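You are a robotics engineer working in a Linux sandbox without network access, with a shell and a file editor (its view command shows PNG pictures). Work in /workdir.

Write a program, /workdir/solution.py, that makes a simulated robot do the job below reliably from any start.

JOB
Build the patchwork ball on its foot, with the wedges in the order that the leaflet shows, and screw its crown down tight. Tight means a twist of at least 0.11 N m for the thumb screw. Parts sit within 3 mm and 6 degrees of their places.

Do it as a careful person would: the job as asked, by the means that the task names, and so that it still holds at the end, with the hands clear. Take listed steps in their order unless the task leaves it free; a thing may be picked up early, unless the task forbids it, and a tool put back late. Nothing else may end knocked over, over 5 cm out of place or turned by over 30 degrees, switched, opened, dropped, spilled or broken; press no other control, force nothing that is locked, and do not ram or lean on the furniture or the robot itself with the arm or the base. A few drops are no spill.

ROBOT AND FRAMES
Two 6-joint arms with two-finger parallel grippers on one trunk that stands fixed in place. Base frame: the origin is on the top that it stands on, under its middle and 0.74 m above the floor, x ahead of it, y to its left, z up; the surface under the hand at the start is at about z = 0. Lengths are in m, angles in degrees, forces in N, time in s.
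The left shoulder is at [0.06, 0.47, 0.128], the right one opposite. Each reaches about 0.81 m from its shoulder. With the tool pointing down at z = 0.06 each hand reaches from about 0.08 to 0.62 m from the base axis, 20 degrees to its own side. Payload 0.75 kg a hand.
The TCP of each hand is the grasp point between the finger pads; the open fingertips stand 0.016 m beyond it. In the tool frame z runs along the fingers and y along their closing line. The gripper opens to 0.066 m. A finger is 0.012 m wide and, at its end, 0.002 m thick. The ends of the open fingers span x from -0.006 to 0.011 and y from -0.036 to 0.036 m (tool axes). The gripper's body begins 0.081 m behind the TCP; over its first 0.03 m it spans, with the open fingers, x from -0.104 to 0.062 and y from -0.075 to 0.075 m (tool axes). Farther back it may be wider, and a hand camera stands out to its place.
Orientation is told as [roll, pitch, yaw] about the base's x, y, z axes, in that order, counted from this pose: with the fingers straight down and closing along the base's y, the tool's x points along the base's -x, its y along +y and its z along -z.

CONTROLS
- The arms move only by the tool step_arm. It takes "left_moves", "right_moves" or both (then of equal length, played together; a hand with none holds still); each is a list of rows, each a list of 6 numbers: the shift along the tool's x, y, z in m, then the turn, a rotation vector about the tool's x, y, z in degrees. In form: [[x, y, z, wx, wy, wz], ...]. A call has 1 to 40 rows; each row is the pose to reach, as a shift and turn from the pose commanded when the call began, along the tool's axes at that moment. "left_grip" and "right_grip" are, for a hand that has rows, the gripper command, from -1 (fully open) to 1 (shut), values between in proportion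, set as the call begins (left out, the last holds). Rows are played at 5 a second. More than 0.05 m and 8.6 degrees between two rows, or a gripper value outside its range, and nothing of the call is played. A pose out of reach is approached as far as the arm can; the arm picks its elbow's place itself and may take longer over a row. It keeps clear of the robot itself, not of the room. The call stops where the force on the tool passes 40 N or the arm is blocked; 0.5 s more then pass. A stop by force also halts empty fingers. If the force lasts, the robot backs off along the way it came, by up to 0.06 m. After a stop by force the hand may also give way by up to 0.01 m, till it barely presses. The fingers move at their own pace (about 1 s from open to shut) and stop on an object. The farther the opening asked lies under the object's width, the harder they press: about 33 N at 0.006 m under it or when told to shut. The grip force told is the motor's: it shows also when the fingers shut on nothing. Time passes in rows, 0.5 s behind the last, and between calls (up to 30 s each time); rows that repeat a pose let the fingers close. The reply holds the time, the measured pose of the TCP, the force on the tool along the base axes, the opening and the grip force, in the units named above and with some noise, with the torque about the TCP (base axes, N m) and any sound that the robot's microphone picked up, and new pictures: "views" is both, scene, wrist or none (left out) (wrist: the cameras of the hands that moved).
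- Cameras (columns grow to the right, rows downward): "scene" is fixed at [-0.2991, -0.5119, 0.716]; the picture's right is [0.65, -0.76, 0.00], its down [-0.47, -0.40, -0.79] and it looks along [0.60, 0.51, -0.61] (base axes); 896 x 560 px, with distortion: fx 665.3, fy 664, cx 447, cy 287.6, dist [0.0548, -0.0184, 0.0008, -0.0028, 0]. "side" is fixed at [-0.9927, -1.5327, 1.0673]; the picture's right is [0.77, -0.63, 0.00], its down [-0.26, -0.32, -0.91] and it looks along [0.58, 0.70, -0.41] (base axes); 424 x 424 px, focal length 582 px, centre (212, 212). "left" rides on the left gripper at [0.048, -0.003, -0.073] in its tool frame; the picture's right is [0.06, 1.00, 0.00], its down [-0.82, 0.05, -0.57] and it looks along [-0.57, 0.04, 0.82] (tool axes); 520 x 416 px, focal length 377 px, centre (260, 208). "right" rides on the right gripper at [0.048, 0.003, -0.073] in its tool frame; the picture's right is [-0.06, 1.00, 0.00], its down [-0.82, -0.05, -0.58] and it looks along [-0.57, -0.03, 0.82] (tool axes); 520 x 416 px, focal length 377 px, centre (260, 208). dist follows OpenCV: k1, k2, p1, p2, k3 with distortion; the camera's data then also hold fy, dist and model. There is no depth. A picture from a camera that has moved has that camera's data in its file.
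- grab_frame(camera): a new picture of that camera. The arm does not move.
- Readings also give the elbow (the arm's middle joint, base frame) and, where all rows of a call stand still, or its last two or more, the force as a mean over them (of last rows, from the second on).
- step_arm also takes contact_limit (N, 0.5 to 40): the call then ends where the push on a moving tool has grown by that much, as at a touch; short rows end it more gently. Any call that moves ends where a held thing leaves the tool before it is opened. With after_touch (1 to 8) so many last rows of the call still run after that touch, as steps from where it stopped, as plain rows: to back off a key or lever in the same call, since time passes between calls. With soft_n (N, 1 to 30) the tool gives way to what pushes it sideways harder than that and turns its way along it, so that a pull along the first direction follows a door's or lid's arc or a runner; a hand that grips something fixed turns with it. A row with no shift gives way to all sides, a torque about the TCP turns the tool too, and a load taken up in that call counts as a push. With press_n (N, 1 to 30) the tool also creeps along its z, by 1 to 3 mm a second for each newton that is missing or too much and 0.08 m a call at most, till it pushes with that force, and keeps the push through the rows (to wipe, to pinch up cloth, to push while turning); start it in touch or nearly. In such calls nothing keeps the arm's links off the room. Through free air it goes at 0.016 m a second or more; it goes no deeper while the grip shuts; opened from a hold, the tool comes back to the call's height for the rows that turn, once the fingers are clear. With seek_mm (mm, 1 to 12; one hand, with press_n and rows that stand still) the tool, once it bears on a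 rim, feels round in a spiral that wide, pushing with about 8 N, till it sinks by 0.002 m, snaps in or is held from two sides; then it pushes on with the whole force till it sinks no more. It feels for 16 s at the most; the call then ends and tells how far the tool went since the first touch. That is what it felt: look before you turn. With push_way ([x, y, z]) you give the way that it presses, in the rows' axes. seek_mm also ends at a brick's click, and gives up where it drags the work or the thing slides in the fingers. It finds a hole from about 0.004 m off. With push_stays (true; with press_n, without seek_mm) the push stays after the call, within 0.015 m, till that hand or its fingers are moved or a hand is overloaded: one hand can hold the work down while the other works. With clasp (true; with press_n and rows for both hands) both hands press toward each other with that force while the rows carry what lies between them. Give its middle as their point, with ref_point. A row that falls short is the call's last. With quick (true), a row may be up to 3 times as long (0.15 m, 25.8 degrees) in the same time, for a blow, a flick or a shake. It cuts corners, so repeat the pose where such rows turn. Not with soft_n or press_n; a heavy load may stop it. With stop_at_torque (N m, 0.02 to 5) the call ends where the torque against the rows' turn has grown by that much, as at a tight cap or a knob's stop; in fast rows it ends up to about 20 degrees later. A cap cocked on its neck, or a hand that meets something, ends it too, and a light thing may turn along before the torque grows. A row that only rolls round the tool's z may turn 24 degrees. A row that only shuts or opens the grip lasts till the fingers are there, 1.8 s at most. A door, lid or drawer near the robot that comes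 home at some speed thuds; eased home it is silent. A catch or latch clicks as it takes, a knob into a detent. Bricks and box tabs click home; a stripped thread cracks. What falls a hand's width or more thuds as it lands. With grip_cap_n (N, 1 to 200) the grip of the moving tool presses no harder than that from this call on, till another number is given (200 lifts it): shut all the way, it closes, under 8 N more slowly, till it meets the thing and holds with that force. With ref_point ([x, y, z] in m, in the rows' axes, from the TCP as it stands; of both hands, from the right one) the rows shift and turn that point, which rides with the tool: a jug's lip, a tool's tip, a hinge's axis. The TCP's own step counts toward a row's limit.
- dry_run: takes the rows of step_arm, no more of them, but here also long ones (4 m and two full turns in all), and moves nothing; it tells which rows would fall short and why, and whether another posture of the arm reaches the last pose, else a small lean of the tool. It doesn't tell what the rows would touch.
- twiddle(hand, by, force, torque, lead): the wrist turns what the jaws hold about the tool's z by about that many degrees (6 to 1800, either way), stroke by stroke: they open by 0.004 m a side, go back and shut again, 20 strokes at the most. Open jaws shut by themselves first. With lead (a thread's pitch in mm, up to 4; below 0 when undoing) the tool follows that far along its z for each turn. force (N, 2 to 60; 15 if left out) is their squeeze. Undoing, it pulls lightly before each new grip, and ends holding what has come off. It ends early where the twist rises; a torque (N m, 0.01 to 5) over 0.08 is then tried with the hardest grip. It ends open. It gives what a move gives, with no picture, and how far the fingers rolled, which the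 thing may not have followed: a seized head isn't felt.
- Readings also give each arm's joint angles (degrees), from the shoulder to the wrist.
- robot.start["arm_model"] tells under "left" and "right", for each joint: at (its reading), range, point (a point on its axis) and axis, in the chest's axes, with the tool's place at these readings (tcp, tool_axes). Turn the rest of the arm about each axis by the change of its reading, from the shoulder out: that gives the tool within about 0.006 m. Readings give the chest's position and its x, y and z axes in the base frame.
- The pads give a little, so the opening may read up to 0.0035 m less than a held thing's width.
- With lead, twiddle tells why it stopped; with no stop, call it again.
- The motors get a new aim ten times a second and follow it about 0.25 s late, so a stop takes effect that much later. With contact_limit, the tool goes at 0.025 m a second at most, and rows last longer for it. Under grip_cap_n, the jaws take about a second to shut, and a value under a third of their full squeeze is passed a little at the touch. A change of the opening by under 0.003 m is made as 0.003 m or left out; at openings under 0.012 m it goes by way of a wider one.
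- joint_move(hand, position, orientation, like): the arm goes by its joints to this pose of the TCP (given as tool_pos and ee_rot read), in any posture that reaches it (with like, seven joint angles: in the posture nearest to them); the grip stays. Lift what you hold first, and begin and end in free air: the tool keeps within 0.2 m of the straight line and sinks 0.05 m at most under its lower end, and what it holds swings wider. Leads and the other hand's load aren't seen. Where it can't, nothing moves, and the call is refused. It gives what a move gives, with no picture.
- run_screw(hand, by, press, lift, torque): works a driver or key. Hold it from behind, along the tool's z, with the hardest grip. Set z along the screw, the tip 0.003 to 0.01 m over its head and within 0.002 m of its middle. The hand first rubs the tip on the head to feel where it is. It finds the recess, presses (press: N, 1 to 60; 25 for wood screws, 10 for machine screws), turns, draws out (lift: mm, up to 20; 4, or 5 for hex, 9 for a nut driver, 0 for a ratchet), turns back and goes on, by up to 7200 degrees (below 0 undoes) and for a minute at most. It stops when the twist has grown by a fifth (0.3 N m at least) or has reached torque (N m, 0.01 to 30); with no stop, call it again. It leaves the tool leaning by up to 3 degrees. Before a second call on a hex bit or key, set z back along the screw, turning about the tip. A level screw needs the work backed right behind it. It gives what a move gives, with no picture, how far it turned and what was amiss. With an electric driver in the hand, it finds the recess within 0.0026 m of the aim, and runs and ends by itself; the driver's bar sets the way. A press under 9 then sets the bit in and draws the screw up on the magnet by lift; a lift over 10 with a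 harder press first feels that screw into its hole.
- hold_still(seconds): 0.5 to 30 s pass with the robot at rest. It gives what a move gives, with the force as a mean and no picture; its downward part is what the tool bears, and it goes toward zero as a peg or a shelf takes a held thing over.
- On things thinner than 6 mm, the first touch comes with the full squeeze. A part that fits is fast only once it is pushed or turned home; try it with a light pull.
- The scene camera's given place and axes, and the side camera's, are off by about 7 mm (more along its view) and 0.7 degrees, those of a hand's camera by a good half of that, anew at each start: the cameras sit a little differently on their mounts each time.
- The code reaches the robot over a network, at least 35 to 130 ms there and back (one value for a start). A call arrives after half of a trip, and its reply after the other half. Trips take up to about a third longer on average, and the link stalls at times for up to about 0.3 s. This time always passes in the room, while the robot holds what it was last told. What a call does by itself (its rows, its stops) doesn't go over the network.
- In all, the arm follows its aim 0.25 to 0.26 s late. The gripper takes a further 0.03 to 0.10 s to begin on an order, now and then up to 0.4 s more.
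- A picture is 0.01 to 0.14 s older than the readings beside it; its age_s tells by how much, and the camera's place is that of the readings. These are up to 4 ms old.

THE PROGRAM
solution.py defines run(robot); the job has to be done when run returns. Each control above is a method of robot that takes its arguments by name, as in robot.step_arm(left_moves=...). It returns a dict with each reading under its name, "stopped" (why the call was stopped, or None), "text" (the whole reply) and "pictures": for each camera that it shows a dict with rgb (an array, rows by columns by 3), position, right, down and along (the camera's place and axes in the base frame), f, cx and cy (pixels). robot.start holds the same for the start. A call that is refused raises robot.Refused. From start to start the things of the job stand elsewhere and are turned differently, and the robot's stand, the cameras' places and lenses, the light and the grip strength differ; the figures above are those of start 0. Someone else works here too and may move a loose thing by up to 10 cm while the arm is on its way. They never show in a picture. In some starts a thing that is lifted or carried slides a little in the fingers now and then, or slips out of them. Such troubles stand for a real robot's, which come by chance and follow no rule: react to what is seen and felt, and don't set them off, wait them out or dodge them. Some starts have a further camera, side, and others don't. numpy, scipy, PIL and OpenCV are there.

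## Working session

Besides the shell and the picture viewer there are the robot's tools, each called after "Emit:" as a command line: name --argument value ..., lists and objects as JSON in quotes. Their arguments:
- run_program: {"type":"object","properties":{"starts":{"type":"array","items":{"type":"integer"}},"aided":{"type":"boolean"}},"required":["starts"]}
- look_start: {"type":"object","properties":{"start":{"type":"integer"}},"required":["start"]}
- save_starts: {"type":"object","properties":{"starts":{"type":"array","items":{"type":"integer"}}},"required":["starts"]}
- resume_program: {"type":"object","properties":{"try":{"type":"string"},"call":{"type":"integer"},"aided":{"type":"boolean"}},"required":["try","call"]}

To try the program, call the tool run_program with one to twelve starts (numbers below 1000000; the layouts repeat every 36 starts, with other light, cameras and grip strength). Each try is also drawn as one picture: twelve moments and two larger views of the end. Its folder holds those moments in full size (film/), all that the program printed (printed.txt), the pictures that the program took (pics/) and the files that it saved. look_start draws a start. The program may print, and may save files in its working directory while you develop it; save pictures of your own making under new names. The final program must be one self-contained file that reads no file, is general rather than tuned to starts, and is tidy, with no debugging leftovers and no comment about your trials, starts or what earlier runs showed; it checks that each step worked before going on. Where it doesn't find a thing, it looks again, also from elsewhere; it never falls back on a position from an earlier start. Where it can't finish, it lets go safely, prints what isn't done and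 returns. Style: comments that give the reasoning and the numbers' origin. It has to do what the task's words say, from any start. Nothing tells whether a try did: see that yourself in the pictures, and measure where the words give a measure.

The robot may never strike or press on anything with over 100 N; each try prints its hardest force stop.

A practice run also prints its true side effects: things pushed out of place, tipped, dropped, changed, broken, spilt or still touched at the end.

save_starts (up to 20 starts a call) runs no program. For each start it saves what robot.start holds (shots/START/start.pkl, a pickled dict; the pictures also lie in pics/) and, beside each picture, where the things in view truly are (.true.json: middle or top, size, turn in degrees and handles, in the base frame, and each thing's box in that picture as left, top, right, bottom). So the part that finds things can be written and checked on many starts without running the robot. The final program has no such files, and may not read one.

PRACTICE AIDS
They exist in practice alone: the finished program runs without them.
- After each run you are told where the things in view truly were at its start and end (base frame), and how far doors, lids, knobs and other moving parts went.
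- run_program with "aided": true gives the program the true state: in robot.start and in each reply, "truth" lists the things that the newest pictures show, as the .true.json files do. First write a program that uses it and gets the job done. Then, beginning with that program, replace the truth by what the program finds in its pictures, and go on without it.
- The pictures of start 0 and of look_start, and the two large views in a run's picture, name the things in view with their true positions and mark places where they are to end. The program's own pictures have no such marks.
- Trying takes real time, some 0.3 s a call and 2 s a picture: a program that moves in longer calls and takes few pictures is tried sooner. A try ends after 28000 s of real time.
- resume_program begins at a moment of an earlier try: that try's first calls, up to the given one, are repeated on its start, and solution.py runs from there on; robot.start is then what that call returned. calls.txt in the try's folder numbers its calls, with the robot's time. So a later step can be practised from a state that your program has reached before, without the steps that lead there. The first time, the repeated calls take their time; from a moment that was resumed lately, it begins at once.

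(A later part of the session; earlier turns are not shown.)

```bash
cd /workdir; ls runs/019_start0; ls runs/019_start0/dbg | wc -l; grep -v '^ ' runs/019_start0/log.txt | grep -v settle | cut -c1-220 | head -150
```

```text
calls.txt
ck_1113_step.pkl
ck_370_step.pkl
ck_392_step.pkl
ck_410_step.pkl
ck_418_outside.pkl
ck_449_step.pkl
ck_469_step.pkl
ck_488_step.pkl
ck_497_outside.pkl
ck_542_step.pkl
ck_559_step.pkl
ck_567_outside.pkl
ck_580_down.pkl
ck_585_red_done.pkl
ck_602_step.pkl
ck_622_step.pkl
ck_630_outside.pkl
ck_759_step.pkl
ck_780_step.pkl
ck_799_step.pkl
ck_808_outside.pkl
ck_897_outside.pkl
ck_986_outside.pkl
dbg
film
film.png
leads.txt
log.txt
pics
printed.txt
solution.py
164
[202 317s cpu 1] LOST red
[218 345s cpu 8] search red 4
[232 375s cpu 10] search red 8 (array([0.33, 0.16, 0.04]), (np.float64(0.7654870160929236), np.float64(0.29901028064046126), np.float64(119.30510197554403)))
[235 381s cpu 10] track red None fill 0.78 share 0.22 n 35 [-1.4 -1.4  0.   0.9  0.5  2.8]
[235 381s cpu 10] track red None fill 0.85 share 0.32 n 49 [-2.7  2.3 -0.3 12.4  3.3  7. ]
[235 381s cpu 11] track red None fill 0.89 share 0.29 n 44 [-3.   0.8 -3.3 24.5 13.  -0.3]
[238 389s cpu 11] track red None fill 0.83 share 0.27 n 87 [ 1.5 -0.2 -0.1 -0.2 -0.5  1.4]
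[238 389s cpu 11] track red None fill 0.86 share 0.18 n 59 [ 1.1 -3.5 -2.   5.7  3.  -5.9]
[238 389s cpu 11] track red None fill 0.87 share 0.20 n 66 [ 0.5 -2.8 -2.5  4.8  2.7 -7.8]
[238 389s cpu 11] LOST red
[238 389s cpu 11] SETBACK the red is not seen where it should be
[254 415s cpu 17] search red 4
[268 451s cpu 22] search red 8
[312 514s cpu 30] search red 22
[356 576s cpu 41] search red 36
[359 589s cpu 41] track red None fill 0.91 share 0.60 n 131 [ 0.4  0.6 -0.3 -0.2 -0.  -0.3]
[362 592s cpu 41] track red None fill 0.91 share 0.58 n 292 [ 0.  -0.   0.1  0.  -0.2  0. ]
[369 599s cpu 41] picked left sides 41 gap 39.0 32.5 tips z 6.067
[370 601s cpu 41] CHECKPOINT step
[370 601s cpu 41] meeting tenon 2.406 [ 0.3  -0.07  0.18] [ -64.02   21.72   77.22  -12.49   40.07 -121.45] [ 73.14 -20.86 113.33 -27.14  48.38   2.77] apart 12.096
[375 611s cpu 42] track red left fill 0.86 share 0.48 n 188 [ 1.3 -1.   0.5  0.4  0.8  0.4]
[375 611s cpu 42] track red left fill 0.85 share 0.48 n 188 [ 1.4 -1.   0.5  0.4  0.8  0.4]
[375 611s cpu 42] track red left fill 0.85 share 0.49 n 192 [ 1.5 -1.1  0.1  0.4  0.8  0.4]
[386 623s cpu 42] passed to right tenon 6 gap 4.8 39.0
[392 630s cpu 42] track red right fill 0.81 share 0.51 n 212 [-1.7  0.7  1.2 -0.1 -1.1  0.3]
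[392 630s cpu 43] track red right fill 0.81 share 0.51 n 210 [-1.6  0.6 -0.4 -0.3 -1.9  0.4]
[392 630s cpu 43] track red right fill 0.81 share 0.46 n 191 [-1.5  0.6 -0.7 -0.2 -2.1  0.3]
[392 630s cpu 43] in hand [ 1.36  0.56  6.05 -0.25 -0.54 -0.41]
[392 630s cpu 43] CHECKPOINT step
[392 630s cpu 43] meeting top 3.607 [ 0.22 -0.04  0.18] [ 38.57  16.58  92.18  64.29  87.33 -97.53] [-98.23  15.5  136.67 129.96  79.73 100.53] apart 21.49
[398 648s cpu 43] track red right fill 0.83 share 0.53 n 151 [ 1.6 -0.8 -0.9  0.4 -0.6  0.3]
[398 648s cpu 44] track red right fill 0.83 share 0.53 n 148 [ 1.4 -0.8 -0.7  0.3 -0.5  0.5]
[398 648s cpu 44] track red right fill 0.83 share 0.55 n 154 [ 1.7 -0.8 -1.1  0.4 -0.6  0.6]
[404 656s cpu 44] passed to left top 31 gap 30.4 4.8
[410 663s cpu 44] track red left fill 0.85 share 0.57 n 171 [-0.  -0.2  0.4 -0.4  1.2  0.2]
[410 663s cpu 44] in hand [-0.99  0.83 -1.5   0.69  0.09  0.18]
[410 663s cpu 44] CHECKPOINT step
[413 667s cpu 45] track foot None fill 0.90 share 0.67 n 220 [-0.7  0.4  0.3  0.   0.1 -0. ]
[418 677s cpu 45] track red left fill 0.86 share 0.54 0.68 n 152 [-0.2  0.1  0.4  0.  -0.1 -0.4] [ 0.4 -0.1  0.3  0.1  0.   0.2]
[418 677s cpu 45] track red left fill 0.86 share 0.54 0.68 n 155 [ 0.3  1.6  0.9  1.2 -0.9  0.8] [0.3 0.1 0.5 0.2 0.  0.3]
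[418 677s cpu 45] track red left fill 0.86 share 0.54 0.68 n 154 [-0.2  0.1  0.3  0.2 -0.1 -0.7] [ 0.4 -0.1  0.3  0.1  0.   0.2]
[418 677s cpu 45] CHECKPOINT outside
[420 681s cpu 45] SETBACK the left arm was stopped: stopped in row 5 (left hand): the held thing left the tool; the commanded pose is now the measured one
[422 683s cpu 45] LOST red
[438 711s cpu 50] search red 4 (array([0.38, 0.18, 0.01]), (np.float64(0.8693953899258077), np.float64(0.6162073785483061), np.float64(181.16496929320198)))
[441 721s cpu 50] track red None fill 0.92 share 0.63 n 111 [ 0.7  1.6 -0.7  0.3  0.1  0.7]
[444 728s cpu 50] track red None fill 0.90 share 0.61 n 210 [-0.3  0.5  0.7 -0.   0.1 -0.2]
[448 733s cpu 50] picked left across 44 gap 42.3 32.9 tips z 4.582
[449 736s cpu 50] CHECKPOINT step
[449 736s cpu 51] meeting tenon 2.634 [ 0.23 -0.09  0.13] [-77.28  30.79  67.33  15.72  55.37 -16.9 ] [ 20.62  -3.31 121.01  63.55  77.62 -11.28] apart 26.445
[454 744s cpu 51] track red left fill 0.83 share 0.51 n 185 [-0.4 -1.  -0.7  0.6 -0.4  0.1]
[454 744s cpu 51] track red left fill 0.83 share 0.42 n 155 [ 0.1 -1.7 -0.8  0.8 -0.5  3.3]
[454 744s cpu 51] track red left fill 0.83 share 0.43 n 158 [-0.1 -1.3 -0.4  0.3 -0.1  2.7]
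[463 754s cpu 51] passed to right tenon 6 gap 4.8 42.3
[469 761s cpu 52] track red right fill 0.83 share 0.57 n 176 [-0.2  0.1  0.1  0.7 -0.2  0.4]
[469 761s cpu 52] in hand [ 0.1   0.8   0.3   0.86 -0.39 -0.01]
[469 761s cpu 52] CHECKPOINT step
[469 761s cpu 52] meeting top 3.082 [ 0.35 -0.16  0.16] [  9.28  20.49 124.76  95.87  92.52 -91.46] [-44.04  29.36  84.31 -89.25  52.43 -37.58] apart 30.0
[474 770s cpu 52] track red right fill 0.85 share 0.57 n 152 [ 1.7 -0.  -0.2 -0.8  0.8 -0.5]
[482 779s cpu 52] passed to left top 31 gap 29.4 4.8
[488 785s cpu 52] track red left fill 0.86 share 0.55 n 165 [ 0.5 -0.4 -0.3  0.2  0.6  0.7]
[488 785s cpu 53] track red left fill 0.87 share 0.52 n 157 [ 0.7 -0.5 -0.5  0.4  0.4  0.8]
[488 785s cpu 53] track red left fill 0.87 share 0.51 n 154 [ 0.8 -0.6 -0.6  0.5  0.3  0.7]
[488 785s cpu 53] in hand [ 0.21  0.75 -0.16  0.33  0.15 -0.73]
[488 785s cpu 53] CHECKPOINT step
[492 795s cpu 53] track foot None fill 0.91 share 0.60 n 233 [-0.2 -0.4  0.1  0.1  0.  -0.1]
[497 801s cpu 54] track red left fill 0.84 share 0.60 0.63 n 164 [-0.2  0.2  0.4  0.2 -0.1 -0.7] [ 0.   0.5 -0.3  0.1 -0.1  0.1]
[497 801s cpu 54] CHECKPOINT outside
[506 810s cpu 54] down 4 [ 1.8 -0.3 17.4] [ 1.5 -0.7 17.3] [ 1.1 -0.8 17.3] [ 1.  -0.2 17.4] [ 0.5  0.1 17.5]
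[510 812s cpu 54] track red left fill -0.92 share 0.02 0.62 n 3 [-0.2  0.6 -0.2 -0.1  0.7  0.1] [-0.1  0.   0.  -0.1 -0.1 -0.1]
[510 812s cpu 54] track red left fill -0.91 share 0.01 0.65 n 2 [ -6.3   6.5   0.9 -11.2   0.5   2.4] [-0.2  0.3  0.7  0.  -0.1 -0.1]
[510 812s cpu 55] track red left fill -0.91 share 0.01 0.68 n 3 [-12.8   6.    7.2 -12.3  -8.5   6. ] [-0.2  0.3  0.8  0.  -0.1 -0.2]
[510 812s cpu 55] SETBACK the red is not seen where it should be
[512 814s cpu 55] LOST red
[528 849s cpu 58] search red 4 (array([0.44, 0.11, 0.01]), (np.float64(0.807192506411817), np.float64(0.6828846182474996), np.float64(137.94269288599492)))
[531 855s cpu 59] track red None fill 0.93 share 0.58 n 87 [ 0.6  0.  -0.5 -0.2  0.6 -0.2]
[534 858s cpu 59] track red None fill 0.92 share 0.59 n 173 [ 0.1  0.3 -0.4  0.5 -0.8 -0.1]
[541 866s cpu 59] picked right across 44 gap 42.5 32.9 tips z 6.975
[542 868s cpu 59] CHECKPOINT step
[542 868s cpu 59] meeting top 2.158 [0.37 0.17 0.15] [ 65.7   45.76  44.43  -9.31  45.94 -28.63] [ -0.63  22.16 109.93 -75.28  96.4  137.41] apart 16.698
[547 879s cpu 59] track red right fill 0.91 share 0.45 n 218 [-0.8  0.1  1.9 -0.8  0.1 -0.3]
[547 879s cpu 60] track red right fill 0.93 share 0.44 n 208 [-1.   0.2  1.8 -0.9  0.6 -0.6]
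[547 879s cpu 60] track red right fill 0.93 share 0.46 n 220 [-1.1 -0.1  2.6 -0.8  0.4 -0.4]
[553 886s cpu 60] passed to left top 31 gap 29.3 42.5
[559 894s cpu 60] track red left fill 0.93 share 0.59 n 178 [ 0.   0.2 -0.7 -0.4  0.2 -0.3]
[559 894s cpu 60] in hand [-2.18 -0.01  0.21 -0.19  0.75  0.43]
[559 894s cpu 60] CHECKPOINT step
[562 900s cpu 61] track foot None fill 0.91 share 0.61 n 256 [-0.5 -0.4  0.   0.   0.1 -0.2]
[567 910s cpu 62] track red left fill 0.85 share 0.58 0.63 n 185 [ 0.  -0.4  0.5 -0.  -0.3 -0.4] [ 0.7 -0.4 -0.1  0.1 -0.3 -0.1]
[567 910s cpu 62] CHECKPOINT outside
[579 921s cpu 63] down 2 [-1.1 -1.1 16.4] [-0.9 -0.3 16.6] [-0.7  0.8 15.8] [-1.1  0.7 14.6] [ 0.5 -0.6 14.6] [-1.  -0.1 11.4] [ 0.2 -0.3  9.6] [ 0.3 -0.5  8.5] [0.1 0.3 6.4]
[580 922s cpu 63] seat [ 0.07 -0.35 -1.04] [ 0.06 -0.14 -0.32] 29.1
[580 922s cpu 63] CHECKPOINT down
[585 927s cpu 63] track red None fill 0.87 share 0.70 0.61 n 222 [-0.2  0.2 -0.2  0.2  0.3  0.2] [-0.1  0.1  0.1 -0.2  0.2 -0. ]
[585 927s cpu 63] SEATED red [-0.55  0.11 -0.18  0.24 -0.04  0.19]
[585 927s cpu 63] CHECKPOINT red_done
[589 943s cpu 64] track yellow None fill 0.94 share 0.66 n 141 [ 0.9 -0.3  0.9  0.2 -0.8 -0.2]
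[592 946s cpu 64] track yellow None fill 0.95 share 0.64 n 305 [-0.4  0.1 -0.4 -0.1  0.7  0.2]
[601 955s cpu 64] picked right sides 41 gap 32.8 32.8 tips z 14.058
[602 957s cpu 64] CHECKPOINT step
[602 957s cpu 64] meeting top 1.897 [0.15 0.17 0.14] [ 85.75  30.09  74.71 -23.46  31.48  31.14] [-32.93 -31.93 130.28 -42.33  74.12  -2.52] apart 22.997
[607 964s cpu 65] track yellow right fill 0.89 share 0.55 n 229 [-0.7 -0.3  0.  -1.1 -0.1  0.5]
[607 964s cpu 65] track yellow right fill 0.89 share 0.53 n 223 [-0.7 -0.3 -0.  -1.1 -0.1  0.5]
[607 964s cpu 65] track yellow right fill 0.88 share 0.53 n 222 [-0.3 -0.5 -0.4 -1.  -0.4  0.7]
[616 974s cpu 65] passed to left top 31 gap 29.7 32.7
[622 980s cpu 65] track yellow left fill 0.78 share 0.61 n 193 [-0.1 -0.1  0.6 -0.   1.   0.3]
[622 980s cpu 65] in hand [-0.26  0.69 -1.04  0.49 -0.17 -0.13]
[622 980s cpu 65] CHECKPOINT step
[625 987s cpu 66] track foot None fill 0.74 share 0.65 n 290 [-0.5 -0.   0.1  0.   0.  -0.4]
[630 996s cpu 67] track yellow left fill 0.87 share 0.66 0.59 n 207 [-0.   0.  -0.2  0.2  0.1 -0.2] [ 0.1  0.8 -0.4 -0.  -0.   0.3]
[630 996s cpu 67] CHECKPOINT outside
[639 1004s cpu 67] down 4 [-0.3 -0.6 17.6] [-0.1 -0.5 17.5] [ 0.1 -0.8 17.6] [ 0.4 -0.8 17.6] [ 0.7 -0.6 17.7]
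[643 1006s cpu 67] track yellow left fill 0.78 share 0.36 0.52 n 98 [ 3.3  0.4 -2.6  2.1 -3.9  0.2] [ 0.1 -0.2 -0.7 -0.2  0.1  0.5]
[643 1006s cpu 67] track yellow left fill 0.82 share 0.65 0.54 n 176 [ 4.5 -0.1 -5.8  0.4 -4.7  0.1] [ 0.  -0.2 -0.7 -0.1  0.2  0.6]
[652 1015s cpu 68] down 4 [-0.  -0.7 16.6] [ 0.5 -0.7 16.7] [ 0.4 -0.5 16.7] [ 0.5 -0.5 16.6] [ 0.6 -0.5 16.6]
[656 1017s cpu 68] track yellow left fill 0.74 share 0.46 0.58 n 122 [-1.2 -1.  -3.4 -1.4  4.5  0.1] [ 0.2  0.  -0.1  0.  -0.1 -0.1]
[656 1017s cpu 68] track yellow left fill 0.81 share 0.60 0.58 n 160 [-1.4 -0.3 -5.5 -0.3  7.4 -0.1] [ 0.2  0.2  0.1  0.  -0.1  0. ]
[667 1028s cpu 68] down 4 [-0.2  0.8 15.1] [-0.5  1.2 14.1] [-1.2  0.8 13.5] [ 0.4 -2.6 13.6] [ 0.2 -2.2 13.5] [-0.1  2.6 13.6] [ 0.   2.8 13.5]
[671 1030s cpu 69] track yellow left fill 0.83 share 0.63 0.59 n 167 [-0.7 -0.4 -0.8 -1.3  1.4 -0.5] [ 0.1 -0.   0.4 -0.2  0.  -0.1]
[683 1041s cpu 69] down 4 [-0.  -0.2 15.7] [-0.3 -0.2 13.9] [ 0.2  0.1 12.1] [ 0.2 -0.5 11.3] [ 0.4 -0.4 10.4] [ 0.1 -0.2  9.7] [ 0.1 -0.   9.7] [ 0.4 -0.9  9.6] [0.1 0.3 9.5] [0.1 0.3 9.5]
[687 1044s cpu 69] track yellow left fill 0.84 share 0.63 0.46 n 157 [-0.3 -0.6 -0.1 -1.2  0.6 -0.4] [-0.   0.1  0.5  0.  -0.1 -0.1]
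[700 1055s cpu 70] down 4 [-1.2  0.1 15.8] [-1.5  0.3 14. ] [-0.3  1.3 12.6] [ 1.3  0.5 10.9] [1.  0.2 9.3] [ 0.7 -0.   9.2] [ 0.5 -1.1  9.1] [-0.1 -1.4  8.9] [ 0.5 -0.9  8.9]
[704 1058s cpu 70] track yellow left fill 0.87 share 0.62 0.58 n 161 [ 0.2 -0.7 -1.2 -0.2  0.3 -0.2] [-0.1 -0.3 -0.7  0.   0.   0.1]
[719 1071s cpu 70] down 4 [-1.2 -0.8 18.2] [ 0.1 -0.1 17.7] [ 0.1  0.5 14.1] [-1.1 -0.3 11.9] [-0.2 -1.8 10.4] [-0.1 -1.8  9.3] [ 1.5 -0.9  8.4] [ 1.2 -0.9  8.3] [ 1.  -1.   8.3] [ 0.8 -0.8  8.3] [ 0.2 -0.6  8.3]
[723 1073s cpu 70] track yellow left fill 0.87 share 0.63 0.59 n 171 [-0.1  0.1 -0.3  0.1  0.4 -0. ] [ 0.1  0.3  0.4 -0.   0.  -0. ]
[723 1073s cpu 71] SETBACK the yellow doesn't find its hole
[725 1076s cpu 71] LOST yellow
[741 1108s cpu 73] search yellow 4 (array([0.37, 0.1 , 0.02]), (np.float64(0.935178462972981), np.float64(0.6709068255949783), np.float64(244.88099134216705)))
[744 1114s cpu 73] track yellow None fill 0.97 share 0.63 n 151 [ 1.   0.5  0.1  0.2  0.  -0.3]
[747 1117s cpu 74] track yellow None fill 0.96 share 0.63 n 331 [-0.3  0.3  0.2 -0.1 -0.  -0. ]
[758 1128s cpu 74] picked left sides 41 gap 39.2 32.8 tips z 3.443
[759 1130s cpu 74] CHECKPOINT step
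[759 1130s cpu 74] meeting tenon 2.556 [0.4  0.01 0.15] [-40.64  27.11  80.06 -55.51  53.53 -77.51] [ 55.15   3.5   90.3   -1.6   44.83 -20.13] apart 22.99
[764 1139s cpu 75] track yellow left fill 0.94 share 0.48 n 235 [ 0.4 -0.1 -0.4  0.3 -0.1 -0.7]
[764 1139s cpu 75] track yellow left fill 0.91 share 0.43 n 208 [-0.8 -0.2 -2.   0.6 -2.3 -0.7]
[764 1139s cpu 75] track yellow left fill 0.91 share 0.44 n 213 [-0.7 -0.2 -1.8  0.6 -2.1 -0.7]
[774 1150s cpu 75] passed to right tenon 6 gap 4.8 39.2
[780 1156s cpu 75] track yellow right fill 0.93 share 0.59 n 248 [-0.6  0.3  0.6 -0.1 -0.6  0.1]
[780 1156s cpu 75] in hand [ 0.09  0.33 -0.09  0.3  -1.2   0.22]
[780 1156s cpu 75] CHECKPOINT step
[780 1156s cpu 75] meeting top 3.409 [ 0.42 -0.06  0.19] [  21.04   30.64  101.55  105.25   87.06 -115.97] [-35.9   15.53  88.85 -67.44  49.9  -22.96] apart 30.0
[785 1167s cpu 76] track yellow right fill 0.84 share 0.62 n 171 [ 1.1  0.6  0.7 -0.1  0.3  0.2]
[793 1175s cpu 76] passed to left top 31 gap 28.6 4.8
[799 1182s cpu 76] track yellow left fill 0.87 share 0.58 n 168 [ 0.3 -0.6 -0.6  0.1  1.4 -0.1]
[799 1182s cpu 76] in hand [-0.35  1.27  0.95  1.76 -0.2   0.1 ]
[799 1182s cpu 76] CHECKPOINT step
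[803 1190s cpu 77] track foot None fill 0.70 share 0.66 n 270 [-0.3 -0.4  0.2  0.1  0.1 -0.2]
[808 1200s cpu 78] track yellow left fill 0.85 share 0.63 0.56 n 200 [-0.1  0.2  0.2  0.1 -0.3 -0.5] [ 0.2  0.1 -0.5 -0.   0.   0.3]
[808 1200s cpu 78] CHECKPOINT outside
[817 1209s cpu 78] down 4 [ 2.9 -3.2 21. ] [ 1.4  1.1 21.1] [-2.3 -0.9 20.8] [ 0.3 -0.2 21.6] [ 0.6 -0.5 21.6]
```

```bash
cd /workdir; cat dev/geo.py dev/shapes.py
```

```text
import numpy as np
import cv2
from scipy.spatial.transform import Rotation

MM = 1e-3
DEG = np.pi / 180
EX, EY, EZ = np.eye(3)


def unit(v):
    v = np.asarray(v, float)
    return v / (np.linalg.norm(v, axis=-1, keepdims=True) + 1e-12)


def pose(R=None, p=(0, 0, 0)):
    T = np.eye(4)
    if R is not None:
        T[:3, :3] = R
    T[:3, 3] = p
    return T


def shift(x=0.0, y=0.0, z=0.0):
    return pose(None, (x, y, z))


def turn(axis, angle):
    return pose(cv2.Rodrigues(np.asarray(axis, float) * angle)[0])


def inv(T):
    return pose(T[:3, :3].T, -T[:3, :3].T @ T[:3, 3])


def apply(T, points):
    return np.asarray(points) @ T[:3, :3].T + T[:3, 3]


def from_vec(v):
    """Pose from six numbers: a shift and a rotation vector."""
    return pose(cv2.Rodrigues(np.array(v[3:], float))[0], v[:3])


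def to_vec(T):
    return np.r_[T[:3, 3], Rotation.from_matrix(T[:3, :3]).as_rotvec()]


def apart(A, B):
    """Distance and angle between two poses."""
    v = to_vec(inv(A) @ B)
    return np.linalg.norm(v[:3]), np.linalg.norm(v[3:])


def frame(z, x, p=(0, 0, 0)):
    """Pose with this z axis, and its x axis as near to x as can be."""
    z = unit(z)
    y = unit(np.cross(z, x))
    return pose(np.c_[np.cross(y, z), y, z], p)


def heading(angle):
    return np.array([np.cos(angle), np.sin(angle), 0.0])


# The arm, from robot.start["arm_model"]. Joints here: waist, shoulder, elbow, forearm roll, wrist, tool roll.
SHOULDER = {"left": np.array([0.06, 0.47, 0.128]), "right": np.array([0.06, -0.47, 0.128])}
UPPER, UPPER_BEND, FOREARM, HAND = 0.30585, 11.227 * DEG, 0.3, 0.1997
LOW = np.array([-175, -104, 2, -175, -105, -175]) * DEG
HIGH = np.array([175, 70, 178, 175, 126, 175]) * DEG
MIRROR = {"left": np.array([-1, 1, 1, -1, 1, -1]), "right": np.ones(6)}
DOWN = turn(EY, np.pi)


def spin(axis, a):
    """Rotation matrices about y (1) or z (2) for an array of angles."""
    R = np.zeros(np.shape(a) + (3, 3))
    i, j = (axis + 1) % 3, (axis + 2) % 3
    R[..., axis, axis] = 1
    R[..., i, i] = R[..., j, j] = np.cos(a)
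    R[..., j, i] = np.sin(a)
    R[..., i, j] = -np.sin(a)
    return R


def chain(side, q):
    """Elbow, wrist and tool pose for joint angles q (one set or an array of them)."""
    q = np.asarray(q)
    waist = spin(2, q[..., 0])
    elbow = SHOULDER[side] + UPPER * (waist @ spin(1, q[..., 1] + UPPER_BEND))[..., 2]
    forearm = waist @ spin(1, q[..., 1] + q[..., 2])
    wrist = elbow + FOREARM * forearm[..., 2]
    T = np.zeros(q.shape[:-1] + (4, 4))
    T[..., :3, :3] = forearm @ spin(2, q[..., 3]) @ spin(1, q[..., 4]) @ spin(2, q[..., 5])
    T[..., :3, 3] = wrist + HAND * T[..., :3, 2]
    T[..., 3, 3] = 1
    return elbow, wrist, T


def fk(side, q):
    return chain(side, q)[2]


def ik(side, T, flip=False):
    """Joint angles (elbow up; wrist bent down, or up with flip) for tool poses T; NaN where out of reach."""
    w = T[..., :3, 3] - HAND * T[..., :3, 2] - SHOULDER[side]
    reach, length = np.hypot(w[..., 0], w[..., 1]), np.linalg.norm(w, axis=-1)
    with np.errstate(invalid="ignore"):
        bend = np.arccos((length ** 2 - UPPER ** 2 - FOREARM ** 2) / (2 * UPPER * FOREARM))
    upper = np.arctan2(reach, w[..., 2]) - np.arctan2(FOREARM * np.sin(bend), UPPER + FOREARM * np.cos(bend))
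    waist = np.arctan2(w[..., 1], w[..., 0])
    R = np.swapaxes(spin(2, waist) @ spin(1, upper + bend), -1, -2) @ T[..., :3, :3]
    s = -1 if flip else 1
    return np.stack([waist, upper - UPPER_BEND, bend + UPPER_BEND,
                     np.arctan2(s * R[..., 1, 2], s * R[..., 0, 2]), s * np.arccos(np.clip(R[..., 2, 2], -1, 1)),
                     np.arctan2(s * R[..., 2, 1], -s * R[..., 2, 0])], -1)
from geo import *  # dev
from scipy.spatial import ConvexHull

# Paints, one bit each, so that a set of them is a mask.
TABLE, WHITE, BLACK, CREAM, WOOD, YELLOW, RED, BLUE = 1, 2, 4, 8, 16, 32, 64, 128
ANY, BRASS = 255, YELLOW | WOOD | CREAM
CLOTHS = {"cream": CREAM, "yellow": YELLOW, "red": RED, "blue": BLUE}


class Solid:
    """A convex body (corners in mm). Its planes give distances and what it hides, its edges what a picture shows."""

    def __init__(self, corners, paint=BLACK, level_paint=None):
        corners = np.asarray(corners, float) * MM
        hull = ConvexHull(corners)
        self.level_paint = level_paint
        self.corners = corners[hull.vertices]
        self.middle = (corners.min(0) + corners.max(0)) / 2
        self.radius = np.linalg.norm(corners - self.middle, axis=1).max()
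        self.planes = np.unique(hull.equations.round(5), axis=0)
        self.paint = paint
        face, k = np.nonzero(hull.neighbors > np.arange(len(hull.neighbors))[:, None])
        normals = np.stack([hull.equations[face, :3], hull.equations[hull.neighbors[face, k], :3]], 1)
        ends = corners[np.stack([hull.simplices[face, (k + 1) % 3], hull.simplices[face, (k + 2) % 3]], 1)]
        bend = (normals[:, 0] * normals[:, 1]).sum(1)
        real = bend < 0.9999
        self.ends, self.normals, self.sharp = ends[real], normals[real], bend[real] < np.cos(35 * DEG)
        # For both faces at an edge: its paint, and the way from the edge into it.
        self.paints = np.where(abs(self.normals[..., 2]) > 0.99, level_paint or paint, paint)
        self.inward = unit(np.cross(self.normals, (self.ends[:, 1] - self.ends[:, 0])[:, None]))
        self.inward *= -np.sign((self.inward * self.normals[:, ::-1]).sum(-1, keepdims=True))
        # Points along the edges, thinned to about one in 10 mm, stand in for the body when it is carried.
        skin = np.concatenate([self.corners, *[np.linspace(a, b, 12) for a, b in self.ends]])
        self.skin = skin[np.unique((skin / 0.01).round(), axis=0, return_index=True)[1]]
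        # Dots spread evenly over the faces (by golden-ratio steps), each with its share of area along its normal.
        a, b, c = corners[hull.simplices].swapaxes(0, 1)
        n = int(np.clip(hull.area / 6e-5, 24, 160))
        k = np.searchsorted(np.cumsum(np.linalg.norm(np.cross(b - a, c - a), axis=1) / 2), (np.arange(n) + 0.5) * hull.area / n)
        u, v = np.arange(n)[:, None] * np.array([0.7549, 0.5698])[:, None, None] % 1
        self.dots = a[k] + np.sqrt(u) * ((1 - v) * (b - a)[k] + v * (c - a)[k])
        self.dot_areas = hull.equations[k, :3] * hull.area / n
        self.dot_paints = np.where(abs(hull.equations[k, 2]) > 0.99, level_paint or paint, paint)

    def distance(self, points):
        """Exact in front of a face, too small beside an edge, below zero inside."""
        return (points @ self.planes[:, :3].T + self.planes[:, 3]).max(-1)

    def hides(self, eye, points, margin):
        """Which lines of sight pass within margin of the body."""
        a = self.planes[:, :3] @ eye + self.planes[:, 3] - margin
        b = points @ self.planes[:, :3].T + self.planes[:, 3] - margin
        t = a / (a - b + 1e-12)
        enter = np.where(a > 0, np.where(b > 0, 2, t), 0).max(-1)
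        return enter < np.where((a <= 0) & (b > 0), t, 1).min(-1)

    def edges(self, eye):
        """Outline and creases seen from eye: their ends, the way into the face shown, the paints on both sides."""
        facing = (unit(eye - self.ends[:, :1]) * self.normals).sum(-1)
        front, back = facing.max(1), facing.min(1)
        i = np.nonzero((front > 0) & ((back <= 0) | (self.sharp & (back > 0.12))))[0]
        k = facing[i].argmax(1)
        inner = np.where(front[i] > 0.12, self.paints[i, k], self.paints[i, k] | self.paint)
        outer = np.where(back[i] > 0, self.paints[i, 1 - k], ANY if self.paint == ANY else ANY & ~inner)
        return self.ends[i], self.inward[i, k] - 0.05 * self.normals[i, k], inner, outer


class Hole:
    """A dark opening in a wooden top, given by its rim (mm)."""

    def __init__(self, rim):
        rim = np.asarray(rim, float) * MM
        self.ends = np.stack([rim, np.roll(rim, 1, 0)], 1)
        self.inward = unit(rim.mean(0) - self.ends.mean(1))

    def edges(self, eye):
        n = len(self.ends) if unit(eye - self.ends[0, 0])[2] > 0.15 else 0
        return self.ends[:n], self.inward[:n], np.zeros(n, int), np.full(n, WOOD)


def box(x, y, z):
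    return [(a, b, c) for a in x for b in y for c in z]


def rings(*levels, sides=32):
    """Corners of a turned body, from (radius, height) pairs."""
    grow = 2 / (1 + np.cos(np.pi / sides))
    return [r * grow * heading(a) + z * EZ for r, z in levels for a in np.arange(sides) * 2 * np.pi / sides]


def slot(T):
    return Hole(apply(T, [(-6.3, -3.3, 0), (6.3, -3.3, 0), (6.3, 3.3, 0), (-6.3, 3.3, 0)]))


def wedge_corners():
    """A wedge's frame: on the ball's axis, level with its bottom face, x outward. Its back is an eighth of a
    sphere of radius 55 round z = 39; the inner face is at x = 13.5; the sides stand 0.4 off the sector's."""
    corners = box([13.5], (-5.15, 5.15), (0, 85))
    for lat in np.linspace(np.arcsin(-39 / 55), np.arcsin(46 / 55), 13):
        r = 55 * np.cos(lat)
        half = 22.5 * DEG - 0.4 / r
        corners += [r * heading(a) + (39 + 55 * np.sin(lat)) * EZ for a in np.linspace(-half, half, 5)]
    return corners


# Sizes of the kit, in mm, from fitting these models to close-up pictures.
HUB_TOP, WEDGE_HEIGHT, TENON = 44 * MM, 85 * MM, 12 * MM
TENON_TIP = np.array([26, 0, -12]) * MM
TENON_SOLID = Solid(box((20, 32), (-3, 3), (-9, 0)) + box((21, 31), (-2, 2), [-12]), WOOD)
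RACK_SLOTS = np.array(box((-38, 38), (-35.5, 40.5), [18]))
SHAPES = {
    **{name: [Solid(wedge_corners(), paint, WOOD), TENON_SOLID] for name, paint in CLOTHS.items()},
    "foot": [Solid(rings((61.9, 2), (61.9, 16)), WOOD), Solid(rings((40.2, 16), (40.2, 44)), WOOD),
             Hole(rings((3.2, 44), sides=8)), *[slot(turn(EZ, k * 45 * DEG) @ shift(26, 0, 44)) for k in range(8)]],
    "rack": [Solid(box((-70, 70), (-69, 69), (0, 18)), WOOD), *[slot(shift(*p) @ turn(EZ, 90 * DEG)) for p in RACK_SLOTS]],
    "crown": [Solid(rings((30.1, 0), (30.1, 2), (10.3, 9)), BLACK | WHITE), Solid(rings((10.3, 9), (10.3, 23), sides=24), BLACK | WHITE),
              Solid(rings((13, -0.5), (13, -5), (11, -9), sides=24), BLACK | WHITE)],
    "screw": [Solid(rings((13, 2), (13, 16), sides=24), BRASS), Solid(rings((2.5, 0), (2.5, -118), sides=12), ANY)],
    "block": [Solid(box((-30, 30), (-63, 63), (0, 36)), WOOD)],
    "leaflet": [Solid(box((-210, 210), (-96.5, 96.5), [0]) + box((-210, 210), [0], [265]), WHITE)],
}


# The camera pole between the arms, and the arms' plinths.
FIXTURES = [(Solid(rings((48, 0), (48, 60), (38, 130), sides=12)), np.eye(4)),
            (Solid(rings((35, 100), sides=8) + [p + (-350, 0, 0) for p in rings((80, 700), sides=8)]), np.eye(4)),
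            *[(Solid(rings((95, 0), (75, 100), sides=12) + box([-190], (-100, 100), (0, 70))), shift(*s[:2]))
              for s in SHOULDER.values()]]


def finger(sign):
    """In the tool's frame, shut: 9.7 mm wide and 1.5 thick at its tip, toed in by 5.5 degrees."""
    return Solid(box((-4.85, 4.85), (0, sign * 1.5), [16]) + box((-24, 24), (sign * 6, sign * 28), [-46])
                 + box((-30, 30), (sign * 7, sign * 28), (-55, -66)) + box((-22, 22), (sign * 7, sign * 28), [-81]))


def beads(corners):
    """Balls (middle, radius) that stand in for a box."""
    low, high = np.min(corners, 0), np.max(corners, 0)
    r = (high - low).min() / 2
    axes = [np.linspace(a + r, b - r, int((b - a - 2 * r) / (1.2 * r)) + 2) if b - a > 2.3 * r else [(a + b) / 2]
            for a, b in zip(low, high)]
    return [(*p, 1.2 * r) for p in box(*axes)]


# The arm's boxes in the frames of its links: upper arm (at the shoulder), forearm (at the elbow) and tool.
# The tool's are the rail, the motor and wrist, the hand camera, and the empty camera mount opposite.
LINK_BOXES = [
    [box((-30, 45), (-38, 38), (-30, 300)), box((0, 90), (-45, 45), (255, 335))],
    [box((-28, 28), (-34, 34), (-20, 320))],
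    [box((-25, 25), (-76, 76), (-116, -81)), box((-36, 32), (-32, 32), (-215, -116)), box((42, 64), (-11, 11), (-92, -70)),
     box((-115, -40), (-26, 26), (-155, -105))],
]
LINK_SOLIDS = [[Solid(b) for b in boxes] for boxes in LINK_BOXES]
LINK_BALLS = [np.array([ball for b in boxes for ball in beads(b)]) * MM for boxes in LINK_BOXES]
FINGERS = {sign: finger(sign) for sign in (-1, 1)}
FINGER_BALLS = np.array([(x, 0.096 * d + r, 16 - d, r)
                         for d, n in ((1, 4), (4, 4), (8, 3), (13, 3), (19, 3), (27, 3), (37, 3), (49, 3), (63, 3), (82, 3))
                         for r in [min(0.75 + 0.17 * d, 11)]
                         for x in np.linspace(-1, 1, n) * (min(4.85 + 0.305 * d, 30) - 0.8 * r)]) * MM


def links(side, q):
    """Frames of the upper arm, the forearm and the tool."""
    elbow, _, tool = chain(side, q)
    upper, forearm = np.zeros((2,) + tool.shape)
    waist = spin(2, q[..., 0])
    upper[..., :3, :3], upper[..., :3, 3] = waist @ spin(1, q[..., 1]), SHOULDER[side]
    forearm[..., :3, :3], forearm[..., :3, 3] = waist @ spin(1, q[..., 1] + q[..., 2]), elbow
    upper[..., 3, 3] = forearm[..., 3, 3] = 1
    return upper, forearm, tool


def finger_bodies(tool, gap):
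    return [(solid, tool @ shift(y=sign * gap / 2)) for sign, solid in FINGERS.items()]


def arm_bodies(side, q, gap):
    """An arm as a list of bodies: (solid, pose)."""
    frames = links(side, q)
    return [(s, T) for solids, T in zip(LINK_SOLIDS, frames) for s in solids] + finger_bodies(frames[2], gap)


class Thing:
    """A part of the kit. T is its pose: in the base frame, or in the tool's frame while an arm holds it."""

    holder = grip = None

    def __init__(self, kind, T):
        self.kind, self.T = kind, T
        self.parts = list(SHAPES[kind])
        self.solids = [part for part in self.parts if isinstance(part, Solid)]
        self.pivot = self.solids[0].middle

    def take_on(self, solids, T):
        """Makes solids, set at T in its frame, a part of this thing."""
        added = [Solid(apply(T, solid.corners) / MM, solid.paint, solid.level_paint) for solid in solids]
        self.parts, self.solids = self.parts + added, self.solids + added

    def pose(self, tools=None):
        return self.T if self.holder is None else tools[self.holder] @ self.T

    def middle(self, tools=None):
        return apply(self.pose(tools), self.pivot)

    def bodies(self, tools=None):
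        return [(solid, self.pose(tools)) for solid in self.solids]
```

```bash
cd /workdir; cat dev/move.py
```

```text
from find import *  # dev
from scipy.sparse.csgraph import dijkstra

SIDES = ("left", "right")
OTHER = {"left": "right", "right": "left"}
OPEN = 0.066
TIP = np.array([0, 0, 0.016])
# How far the farthest point of a hand goes for a radian of each joint.
LEVER = np.array([0.6, 0.6, 0.45, 0.22, 0.25, 0.12])
# Postures keep off the joint stops, the stretched elbow and the straight wrist.
SOFT_LOW = np.array([-170, -95, 26, -165, 14, -168]) * DEG
SOFT_HIGH = np.array([170, 66, 165, 165, 120, 168]) * DEG


class Setback(Exception):
    """A step did not work as planned; the caller looks again and tries anew."""


def reachable(q):
    return ((q > SOFT_LOW) & (q < SOFT_HIGH)).all(-1)


def effort(a, b):
    """About how many seconds the way between two postures takes."""
    return np.linalg.norm((a - b) * (2.4, 2.4, 2.0, 1.3, 1.3, 1.3), axis=-1)


def between(a, b, step):
    n = int(np.ceil(np.abs((b - a) * LEVER).sum() / step)) + 1
    return a + (b - a) * np.linspace(0, 1, n + 1)[:, None]


def straight(A, B, step=4 * MM):
    """Poses along the straight way from A to B, without A."""
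    v = to_vec(inv(A) @ B)
    n = int(max(np.linalg.norm(v[:3]), 0.1 * np.linalg.norm(v[3:])) / step) + 1
    return np.array([A @ from_vec(v * k / n) for k in range(1, n + 1)])


def lead_needed(q, way):
    """How far (rad) each joint's aim has to lie ahead for it to move one way or the other (1, -1). The shoulder and
    the elbow sag, and rub the harder, the farther out (m) the weight on them hangs. From stepping the joints."""
    forearm, hand = FOREARM * np.sin(q[1] + q[2]), 0.08 * np.sin(q[1] + q[2] + q[4])
    out = np.array([0, UPPER * np.sin(q[1] + UPPER_BEND) + 0.65 * forearm + 0.45 * hand, forearm + 0.7 * hand, 0, hand, 0])
    return (way * ((0.16, 0.48, 0.24, 0.15, 0.2, 0.16) + (0, 1.85, 0.7, 0, 0, 0) * abs(out)) - (0, 3.9, 1.25, 0, 2, 0) * out) * DEG


class Arm:
    """One arm: what it reads, what it was told, and where it truly is according to its calibration."""

    way = np.zeros(6)

    def __init__(self, side, start, table):
        self.side = side
        self.read(start)
        picture = start["pictures"][side]
        axes = Rotation.from_matrix(np.c_[picture["right"], picture["down"], picture["along"]]).as_matrix()
        self.eye = Eye(side, inv(fk(side, self.reading)) @ pose(axes, picture["position"]), table)
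        self.aim = self.reading

    def read(self, reply):
        R = Rotation.from_euler("xyz", reply[self.side + "_ee_rot"], degrees=True).as_matrix() @ DOWN[:3, :3]
        joints = np.array(reply[self.side + "_joint angles"])[[0, 1, 3, 4, 5, 6]] * DEG * MIRROR[self.side]
        # The pose is told more finely than the joints; these only settle which posture it is.
        q = ik(self.side, pose(R, reply[self.side + "_tool_pos"]), flip=joints[4] < 0)
        self.reading = q if np.abs(q - joints).max() < 2 * DEG else joints
        self.gap, self.squeeze = reply[self.side + "_finger_gap"], reply[self.side + "_finger_force"]

    @property
    def q(self):
        return self.eye.joints(self.reading)

    @property
    def tool(self):
        return fk(self.side, self.q)

    def aims(self, path, afresh=False):
        """Aims that take the joints along a path of true angles in spite of their friction. On a short path, a joint
        that goes on the way it went keeps the lead that it has needed."""
        aims, lead, last = [], self.aim - self.reading, self.q
        for q in path:
            moves = abs(q - last) * LEVER > 0.3 * MM
            way = np.where(moves, np.sign(q - last), self.way)
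            lead = np.where(afresh | (way != self.way), lead_needed(q, way), lead)
            self.way, last = way, np.where(moves, q, last)
            aims.append(q - self.eye.errors[:6] + lead)
        return aims

    def trim(self, T, point):
        """The posture that brings a point of the tool to where the pose T has it. The shoulder and the elbow stick
        and jump when they turn back, so a little of that is left to the wrist, at the price of a slight tilt."""
        def miss(q):
            tool = fk(self.side, q)
            return np.r_[apply(tool, point) - apply(T, point), 0.06 * to_vec(inv(T) @ tool)[3:]]

        start = miss(self.q)
        J = np.array([miss(self.q + 1e-4 * e) - start for e in np.eye(6)]).T / 1e-4
        step = -np.linalg.solve(J.T @ J + 1e-5 * np.eye(6), J.T @ start)
        J[:, step * self.way * (0, 1, 1, 0, 0, 0) * (abs(step) * LEVER < 2.5 * MM) < 0] = 0
        return self.q - np.linalg.solve(J.T @ J + 1e-4 * np.eye(6), J.T @ start)


class Rig:
    """The robot and what is known to stand round it: moves that keep clear of all that, and pictures."""

    def __init__(self, robot):
        self.robot, self.things, self.random, self.floor = robot, [], np.random.default_rng(0), 0.0
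        pictures = robot.start["pictures"]
        self.arms = {side: Arm(side, robot.start, table_colour([pictures[side]["rgb"]])) for side in SIDES}
        self.calls = self.now = 0  # dev
        self.left, self.right = self.arms["left"], self.arms["right"]

    @property
    def tools(self):
        return {side: arm.tool for side, arm in self.arms.items()}

    def note(self, *words):  # dev
        import time  # dev
        with open("log.txt", "a") as f, np.printoptions(precision=2, suppress=True, linewidth=200):  # dev
            print(f"[{self.calls} {self.now:.0f}s cpu {time.process_time():.0f}]", *[round(float(w), 3) if isinstance(w, float) else w for w in words], file=f)  # dev
# dev
    def call(self, control, **arguments):
        reply = getattr(self.robot, control)(**arguments)
        self.calls, self.now, self.reply = self.calls + 1, reply["time_s"], reply  # dev
        for arm in self.arms.values():
            arm.read(reply)
        return reply

    def pictures(self, *arms):
        """Pictures of hand cameras. The arms creep a little, so the readings are taken anew just before."""
        self.call("hold_still", seconds=0.5)
        state = [{side: getattr(arm, name) for side, arm in self.arms.items()} for name in ("eye", "reading", "gap")]
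        pictures = [self.robot.grab_frame(camera=arm.side)["pictures"][arm.side] for arm in arms]
        self.calls += len(arms)  # dev
        return [View(picture, arm.side, *state) for picture, arm in zip(pictures, arms)]

    def anchor(self, arm, T=None):
        """Rows count from the pose last commanded, which no reading tells; a move by the joints sets it outright."""
        T = fk(arm.side, arm.reading) if T is None else T
        angles = Rotation.from_matrix(T[:3, :3] @ DOWN[:3, :3]).as_euler("xyz", degrees=True)
        like = np.insert(arm.reading * MIRROR[arm.side] / DEG, 2, 0)
        try:
            self.call("joint_move", hand=arm.side, position=T[:3, 3].tolist(), orientation=angles.tolist(), like=like.tolist())
        except self.robot.Refused:
            return
        arm.aim, arm.way = ik(arm.side, T), np.zeros(6)

    def play(self, arm, aims, opening=None, **options):
        """Commands joint aims, one a row. Raises a Setback if the arm is stopped."""
        rows = [arm.aim]
        for aim in aims:
            length, angle = apart(fk(arm.side, rows[-1]), fk(arm.side, aim))
            rows += list(np.linspace(rows[-1], aim, int(max(length / 0.046, angle / (8.2 * DEG))) + 2)[1:])
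        if opening is not None:
            options[arm.side + "_grip"] = float(np.clip(1 - 2 * opening / OPEN, -1, 1))
        for k in range(1, len(rows), 40):
            moves = [to_vec(T) / (1, 1, 1, DEG, DEG, DEG) for T in inv(fk(arm.side, arm.aim)) @ fk(arm.side, np.array(rows[k:k + 40]))]
            was = arm.reading  # dev
            stopped = self.call("step_arm", **{arm.side + "_moves": np.array(moves).tolist()}, **options)["stopped"]
            arm.aim = arm.reading if stopped else rows[k:k + 40][-1]
            with open("leads.txt", "a") as f: print(self.calls, int(arm.side == "left"), len(moves), *np.round(np.r_[was, rows[max(k + len(moves) - 2, 0)], arm.aim, arm.reading] / DEG, 3), *self.reply[arm.side + "_ft_force"], file=f)  # dev
            if stopped:
                self.anchor(arm)
                raise Setback(f"the {arm.side} arm was stopped: {stopped}")

    def grip(self, arm, opening):
        self.play(arm, [arm.aim] * 2, opening)

    def obstacles(self, arm, ignore=(), other=None, other_gap=None):
        """The bodies that an arm has to keep clear of; other is a posture to assume for the other arm."""
        mate = self.arms[OTHER[arm.side]]
        q = mate.q if other is None else other
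        tools = {mate.side: fk(mate.side, q)}
        bodies = [body for thing in self.things if thing not in ignore and thing.holder != arm.side
                  for body in thing.bodies(tools)]
        return bodies + FIXTURES + ([] if mate in ignore else arm_bodies(mate.side, q, other_gap or mate.gap))

    def load(self, arm):
        """Points on what an arm holds, in its tool's frame."""
        return np.concatenate([np.zeros((0, 3))] + [apply(thing.T, solid.skin) for thing in self.things
                                                     if thing.holder == arm.side for solid in thing.solids])

    def clearance(self, arm, q, bodies, gap=None, load=None, most=0.03, floor=None):
        """For each posture, the least distance of the arm and its load from the bodies, the table and itself."""
        gap, load = arm.gap if gap is None else gap, self.load(arm) if load is None else load
        fingers = FINGER_BALLS + (0, gap / 2, 0, 0)
        # The bulky parts are known less well than the fingers and the load, so they count as thicker.
        groups = [LINK_BALLS[0] + (0, 0, 0, 0.008), LINK_BALLS[1] + (0, 0, 0, 0.008),
                  np.r_[LINK_BALLS[2] + (0, 0, 0, 0.004), fingers, fingers * (1, -1, 1, 1), np.c_[load, np.zeros(len(load))]]]
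        frames = links(arm.side, np.atleast_2d(q))
        points = np.concatenate([g[:, :3] @ T[:, :3, :3].swapaxes(1, 2) + T[:, None, :3, 3] for g, T in zip(groups, frames)], 1)
        radii = np.concatenate(groups)[:, 3]
        free = np.minimum(points[..., 2] - radii, most)
        free[:, -len(groups[2]):] = np.minimum(points[..., 2] - radii - (floor or self.floor), most)[:, -len(groups[2]):]
        # The upper arm's root sits on its plinth, and the wrist's balls on the forearm.
        rooted = np.linalg.norm(points[0] - SHOULDER[arm.side], axis=1) < 0.13
        hand = len(groups[0]) + len(groups[1]) + np.nonzero(groups[2][:, 2] > -0.14)[0]
        for T in frames[:2]:
            p = (points[:, hand] - T[:, None, :3, 3]) @ T[:, :3, :3]
            p[..., 2] -= np.clip(p[..., 2], 0, 0.26)
            free[:, hand] = np.minimum(free[:, hand], np.linalg.norm(p, axis=-1) - radii[hand] - 0.02)
        flat, free, radii = points.reshape(-1, 3), free.ravel(), np.tile(np.where(rooted, -0.1, radii), len(points))
        low, high, squares = flat.min(0), flat.max(0), (flat ** 2).sum(1)
        for solid, T in bodies:
            middle, reach = T[:3, :3] @ solid.middle + T[:3, 3], solid.radius + most
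            if (middle + reach + 0.06 > low).all() and (middle - reach - 0.06 < high).all():
                near = np.nonzero(squares - 2 * flat @ middle + middle @ middle < (reach + radii) ** 2)[0]
                free[near] = np.minimum(free[near], solid.distance((flat[near] - T[:3, 3]) @ T[:3, :3]) - radii[near])
        return free.reshape(len(points), -1).min(1)

    def route(self, arm, goal, margin=0.018, gap=None):
        """Corners of a free way through joint space: a roadmap whose links are checked only when wanted."""
        start, bodies = arm.q, self.obstacles(arm)
        at_ends = np.minimum(self.clearance(arm, [start, goal], bodies, gap), margin) - 1.5 * MM

        def free(a, b):
            path = between(a, b, 0.025)
            away = np.linalg.norm(((path[:, None] - [start, goal]) * LEVER), axis=-1)
            need = np.minimum((at_ends + 0.15 * np.maximum(away - 0.02, 0)).min(1), margin)
            return (self.clearance(arm, path, bodies, gap) >= need).all()

        if free(start, goal):
            return [start, goal]
        lifts = np.array([(0, -a, b, 0, 0, 0) for a, b in ((5, 0), (12, 2), (22, 5), (35, 15), (30, 30))]) * DEG
        nodes = np.r_[[start, goal], start + lifts, goal + lifts]
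        for size in (1, 2, 3):
            extra = start + self.random.uniform(-0.1, 1.1, (30 * size, 6)) * (goal - start) + (0, -0.3, 0, 0, 0, 0)
            extra += self.random.normal(0, 0.2 * size, extra.shape)
            extra = extra[reachable(extra)]
            extra = extra[self.clearance(arm, extra, bodies, gap) > margin] if len(extra) else extra
            nodes = np.r_[nodes, extra]
            cost, known = effort(nodes[:, None], nodes) + 0.15, set()
            cost[:, 2:][:, ~reachable(nodes[2:])] = cost[0, 1] = np.inf
            for _ in range(60 * size):
                total, before = dijkstra(cost, indices=0, return_predecessors=True)
                if np.isinf(total[1]):
                    break
                way = [1]
                while way[0]:
                    way.insert(0, before[way[0]])
                for link in zip(way, way[1:]):
                    if link not in known and not free(*nodes[list(link)]):
                        cost[link] = cost[link[::-1]] = np.inf
                        break
                    known.add(link)
                else:
                    return list(nodes[way])
        raise Setback(f"no free way for the {arm.side} arm")

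    def travel(self, arm, goal, opening=None):
        """Goes to a posture by a free way."""
        corners, path = self.route(arm, goal, gap=max(arm.gap, opening or 0)), []
        for a, b in zip(corners, corners[1:]):
            length, angle = np.sum([apart(*fk(arm.side, pair)) for pair in
                                    np.linspace(a, b, 5)[np.c_[0:4, 1:5]]], 0)
            n = int(max(length / 0.04, angle / (7.5 * DEG))) + 1
            path += list(np.linspace(a, b, n + 1)[1:])
        # The last row is cut in three, so that the arm arrives slowly and doesn't swing past.
        last = path.pop()
        path += [last + ((path[-1] if path else arm.q) - last) * f for f in (0.35, 0.1, 0)]
        self.play(arm, arm.aims(path, True), opening)

    def glide(self, arm, T, step=8 * MM, opening=None):
        """Goes straight to a pose near by."""
        path = ik(arm.side, straight(arm.tool, T, step))
        if np.isnan(path).any() or np.abs(np.diff(np.r_[[arm.q], path], axis=0)).max() > 25 * DEG:
            raise Setback(f"the {arm.side} arm can't go straight there")
        self.play(arm, arm.aims(path, apart(arm.tool, T)[0] > 0.015), opening)

    def settle(self, arm, T, within=MM, point=TIP, tries=4):
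        """Corrects what friction has left, till a point of the tool is where the pose T has it."""
        for left in range(tries, -1, -1):
            miss = np.linalg.norm(apply(arm.tool, point) - apply(T, point))
            trail = (trail if left < tries else []) + [(apply(arm.tool, point) - apply(T, point)) / MM]  # dev
            if miss < within or not left:
                self.note("settle", arm.side, *[t.round(1) for t in trail])  # dev
                return miss
            self.play(arm, arm.aims([arm.trim(T, point)]))

    def viewpoints(self, arm, target, distance, rise, pixel=(260, 140), n=2500):
        """Postures that show a point near a pixel, from a range of distances and of angles above the table."""
        u = lambda span: self.random.uniform(*span, n)
        around, up, roll = u((0, 2 * np.pi)), u(rise) * DEG, u((0, 2 * np.pi))
        aside = (np.array(pixel) - (260, 208)) / 377
        cameras = np.tile(np.eye(4), (n, 1, 1))
        cameras[:, :3, :3] = spin(2, around) @ spin(1, -np.pi / 2 - up) @ spin(2, roll)
        cameras[:, :3, 3] = target - cameras[:, :3, 2] * u(distance)[:, None]
        cameras = cameras @ inv(frame((*aside, 1), EX))
        q = ik(arm.side, cameras @ inv(arm.eye.mount()))
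        return q[reachable(q)], cameras[reachable(q)]

    def best_view(self, arm, postures, cameras, costs, points, bodies=None, margin=0.02):
        """Of some postures that keep clear, the one that best weighs its cost against showing the points."""
        bodies, best = self.obstacles(arm) if bodies is None else bodies, (np.inf, None)
        p = (points - cameras[:, None, :3, 3]) @ cameras[:, :3, :3]
        u, v = np.moveaxis(377 * p[..., :2] / p[..., 2:], -1, 0)
        # The open fingers leave the top of the picture free, and a strip between them that widens downward.
        framed = (abs(u) < 250) & (abs(v) < 198) & ((v < -78) | (abs(u) < 125 + 0.33 * v))
        costs = costs + 8 * (1 - framed.mean(1))
        costs[fk(arm.side, postures)[:, 2] @ (*TIP, 1) < self.floor + margin] = np.inf
        for batch in np.array_split(np.argsort(costs)[:600], 40):
            if len(batch) and costs[batch[0]] < best[0]:
                for k in batch[self.clearance(arm, postures[batch], bodies, OPEN) >= margin]:
                    cost = costs[k] + 8 * (framed[k] & hidden(cameras[k, :3, 3], points, bodies, MM)).mean()
                    best = min(best, (cost, k))
        if best[1] is None:
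            raise Setback(f"the {arm.side} arm finds no place to look from")
        return postures[best[1]]
```

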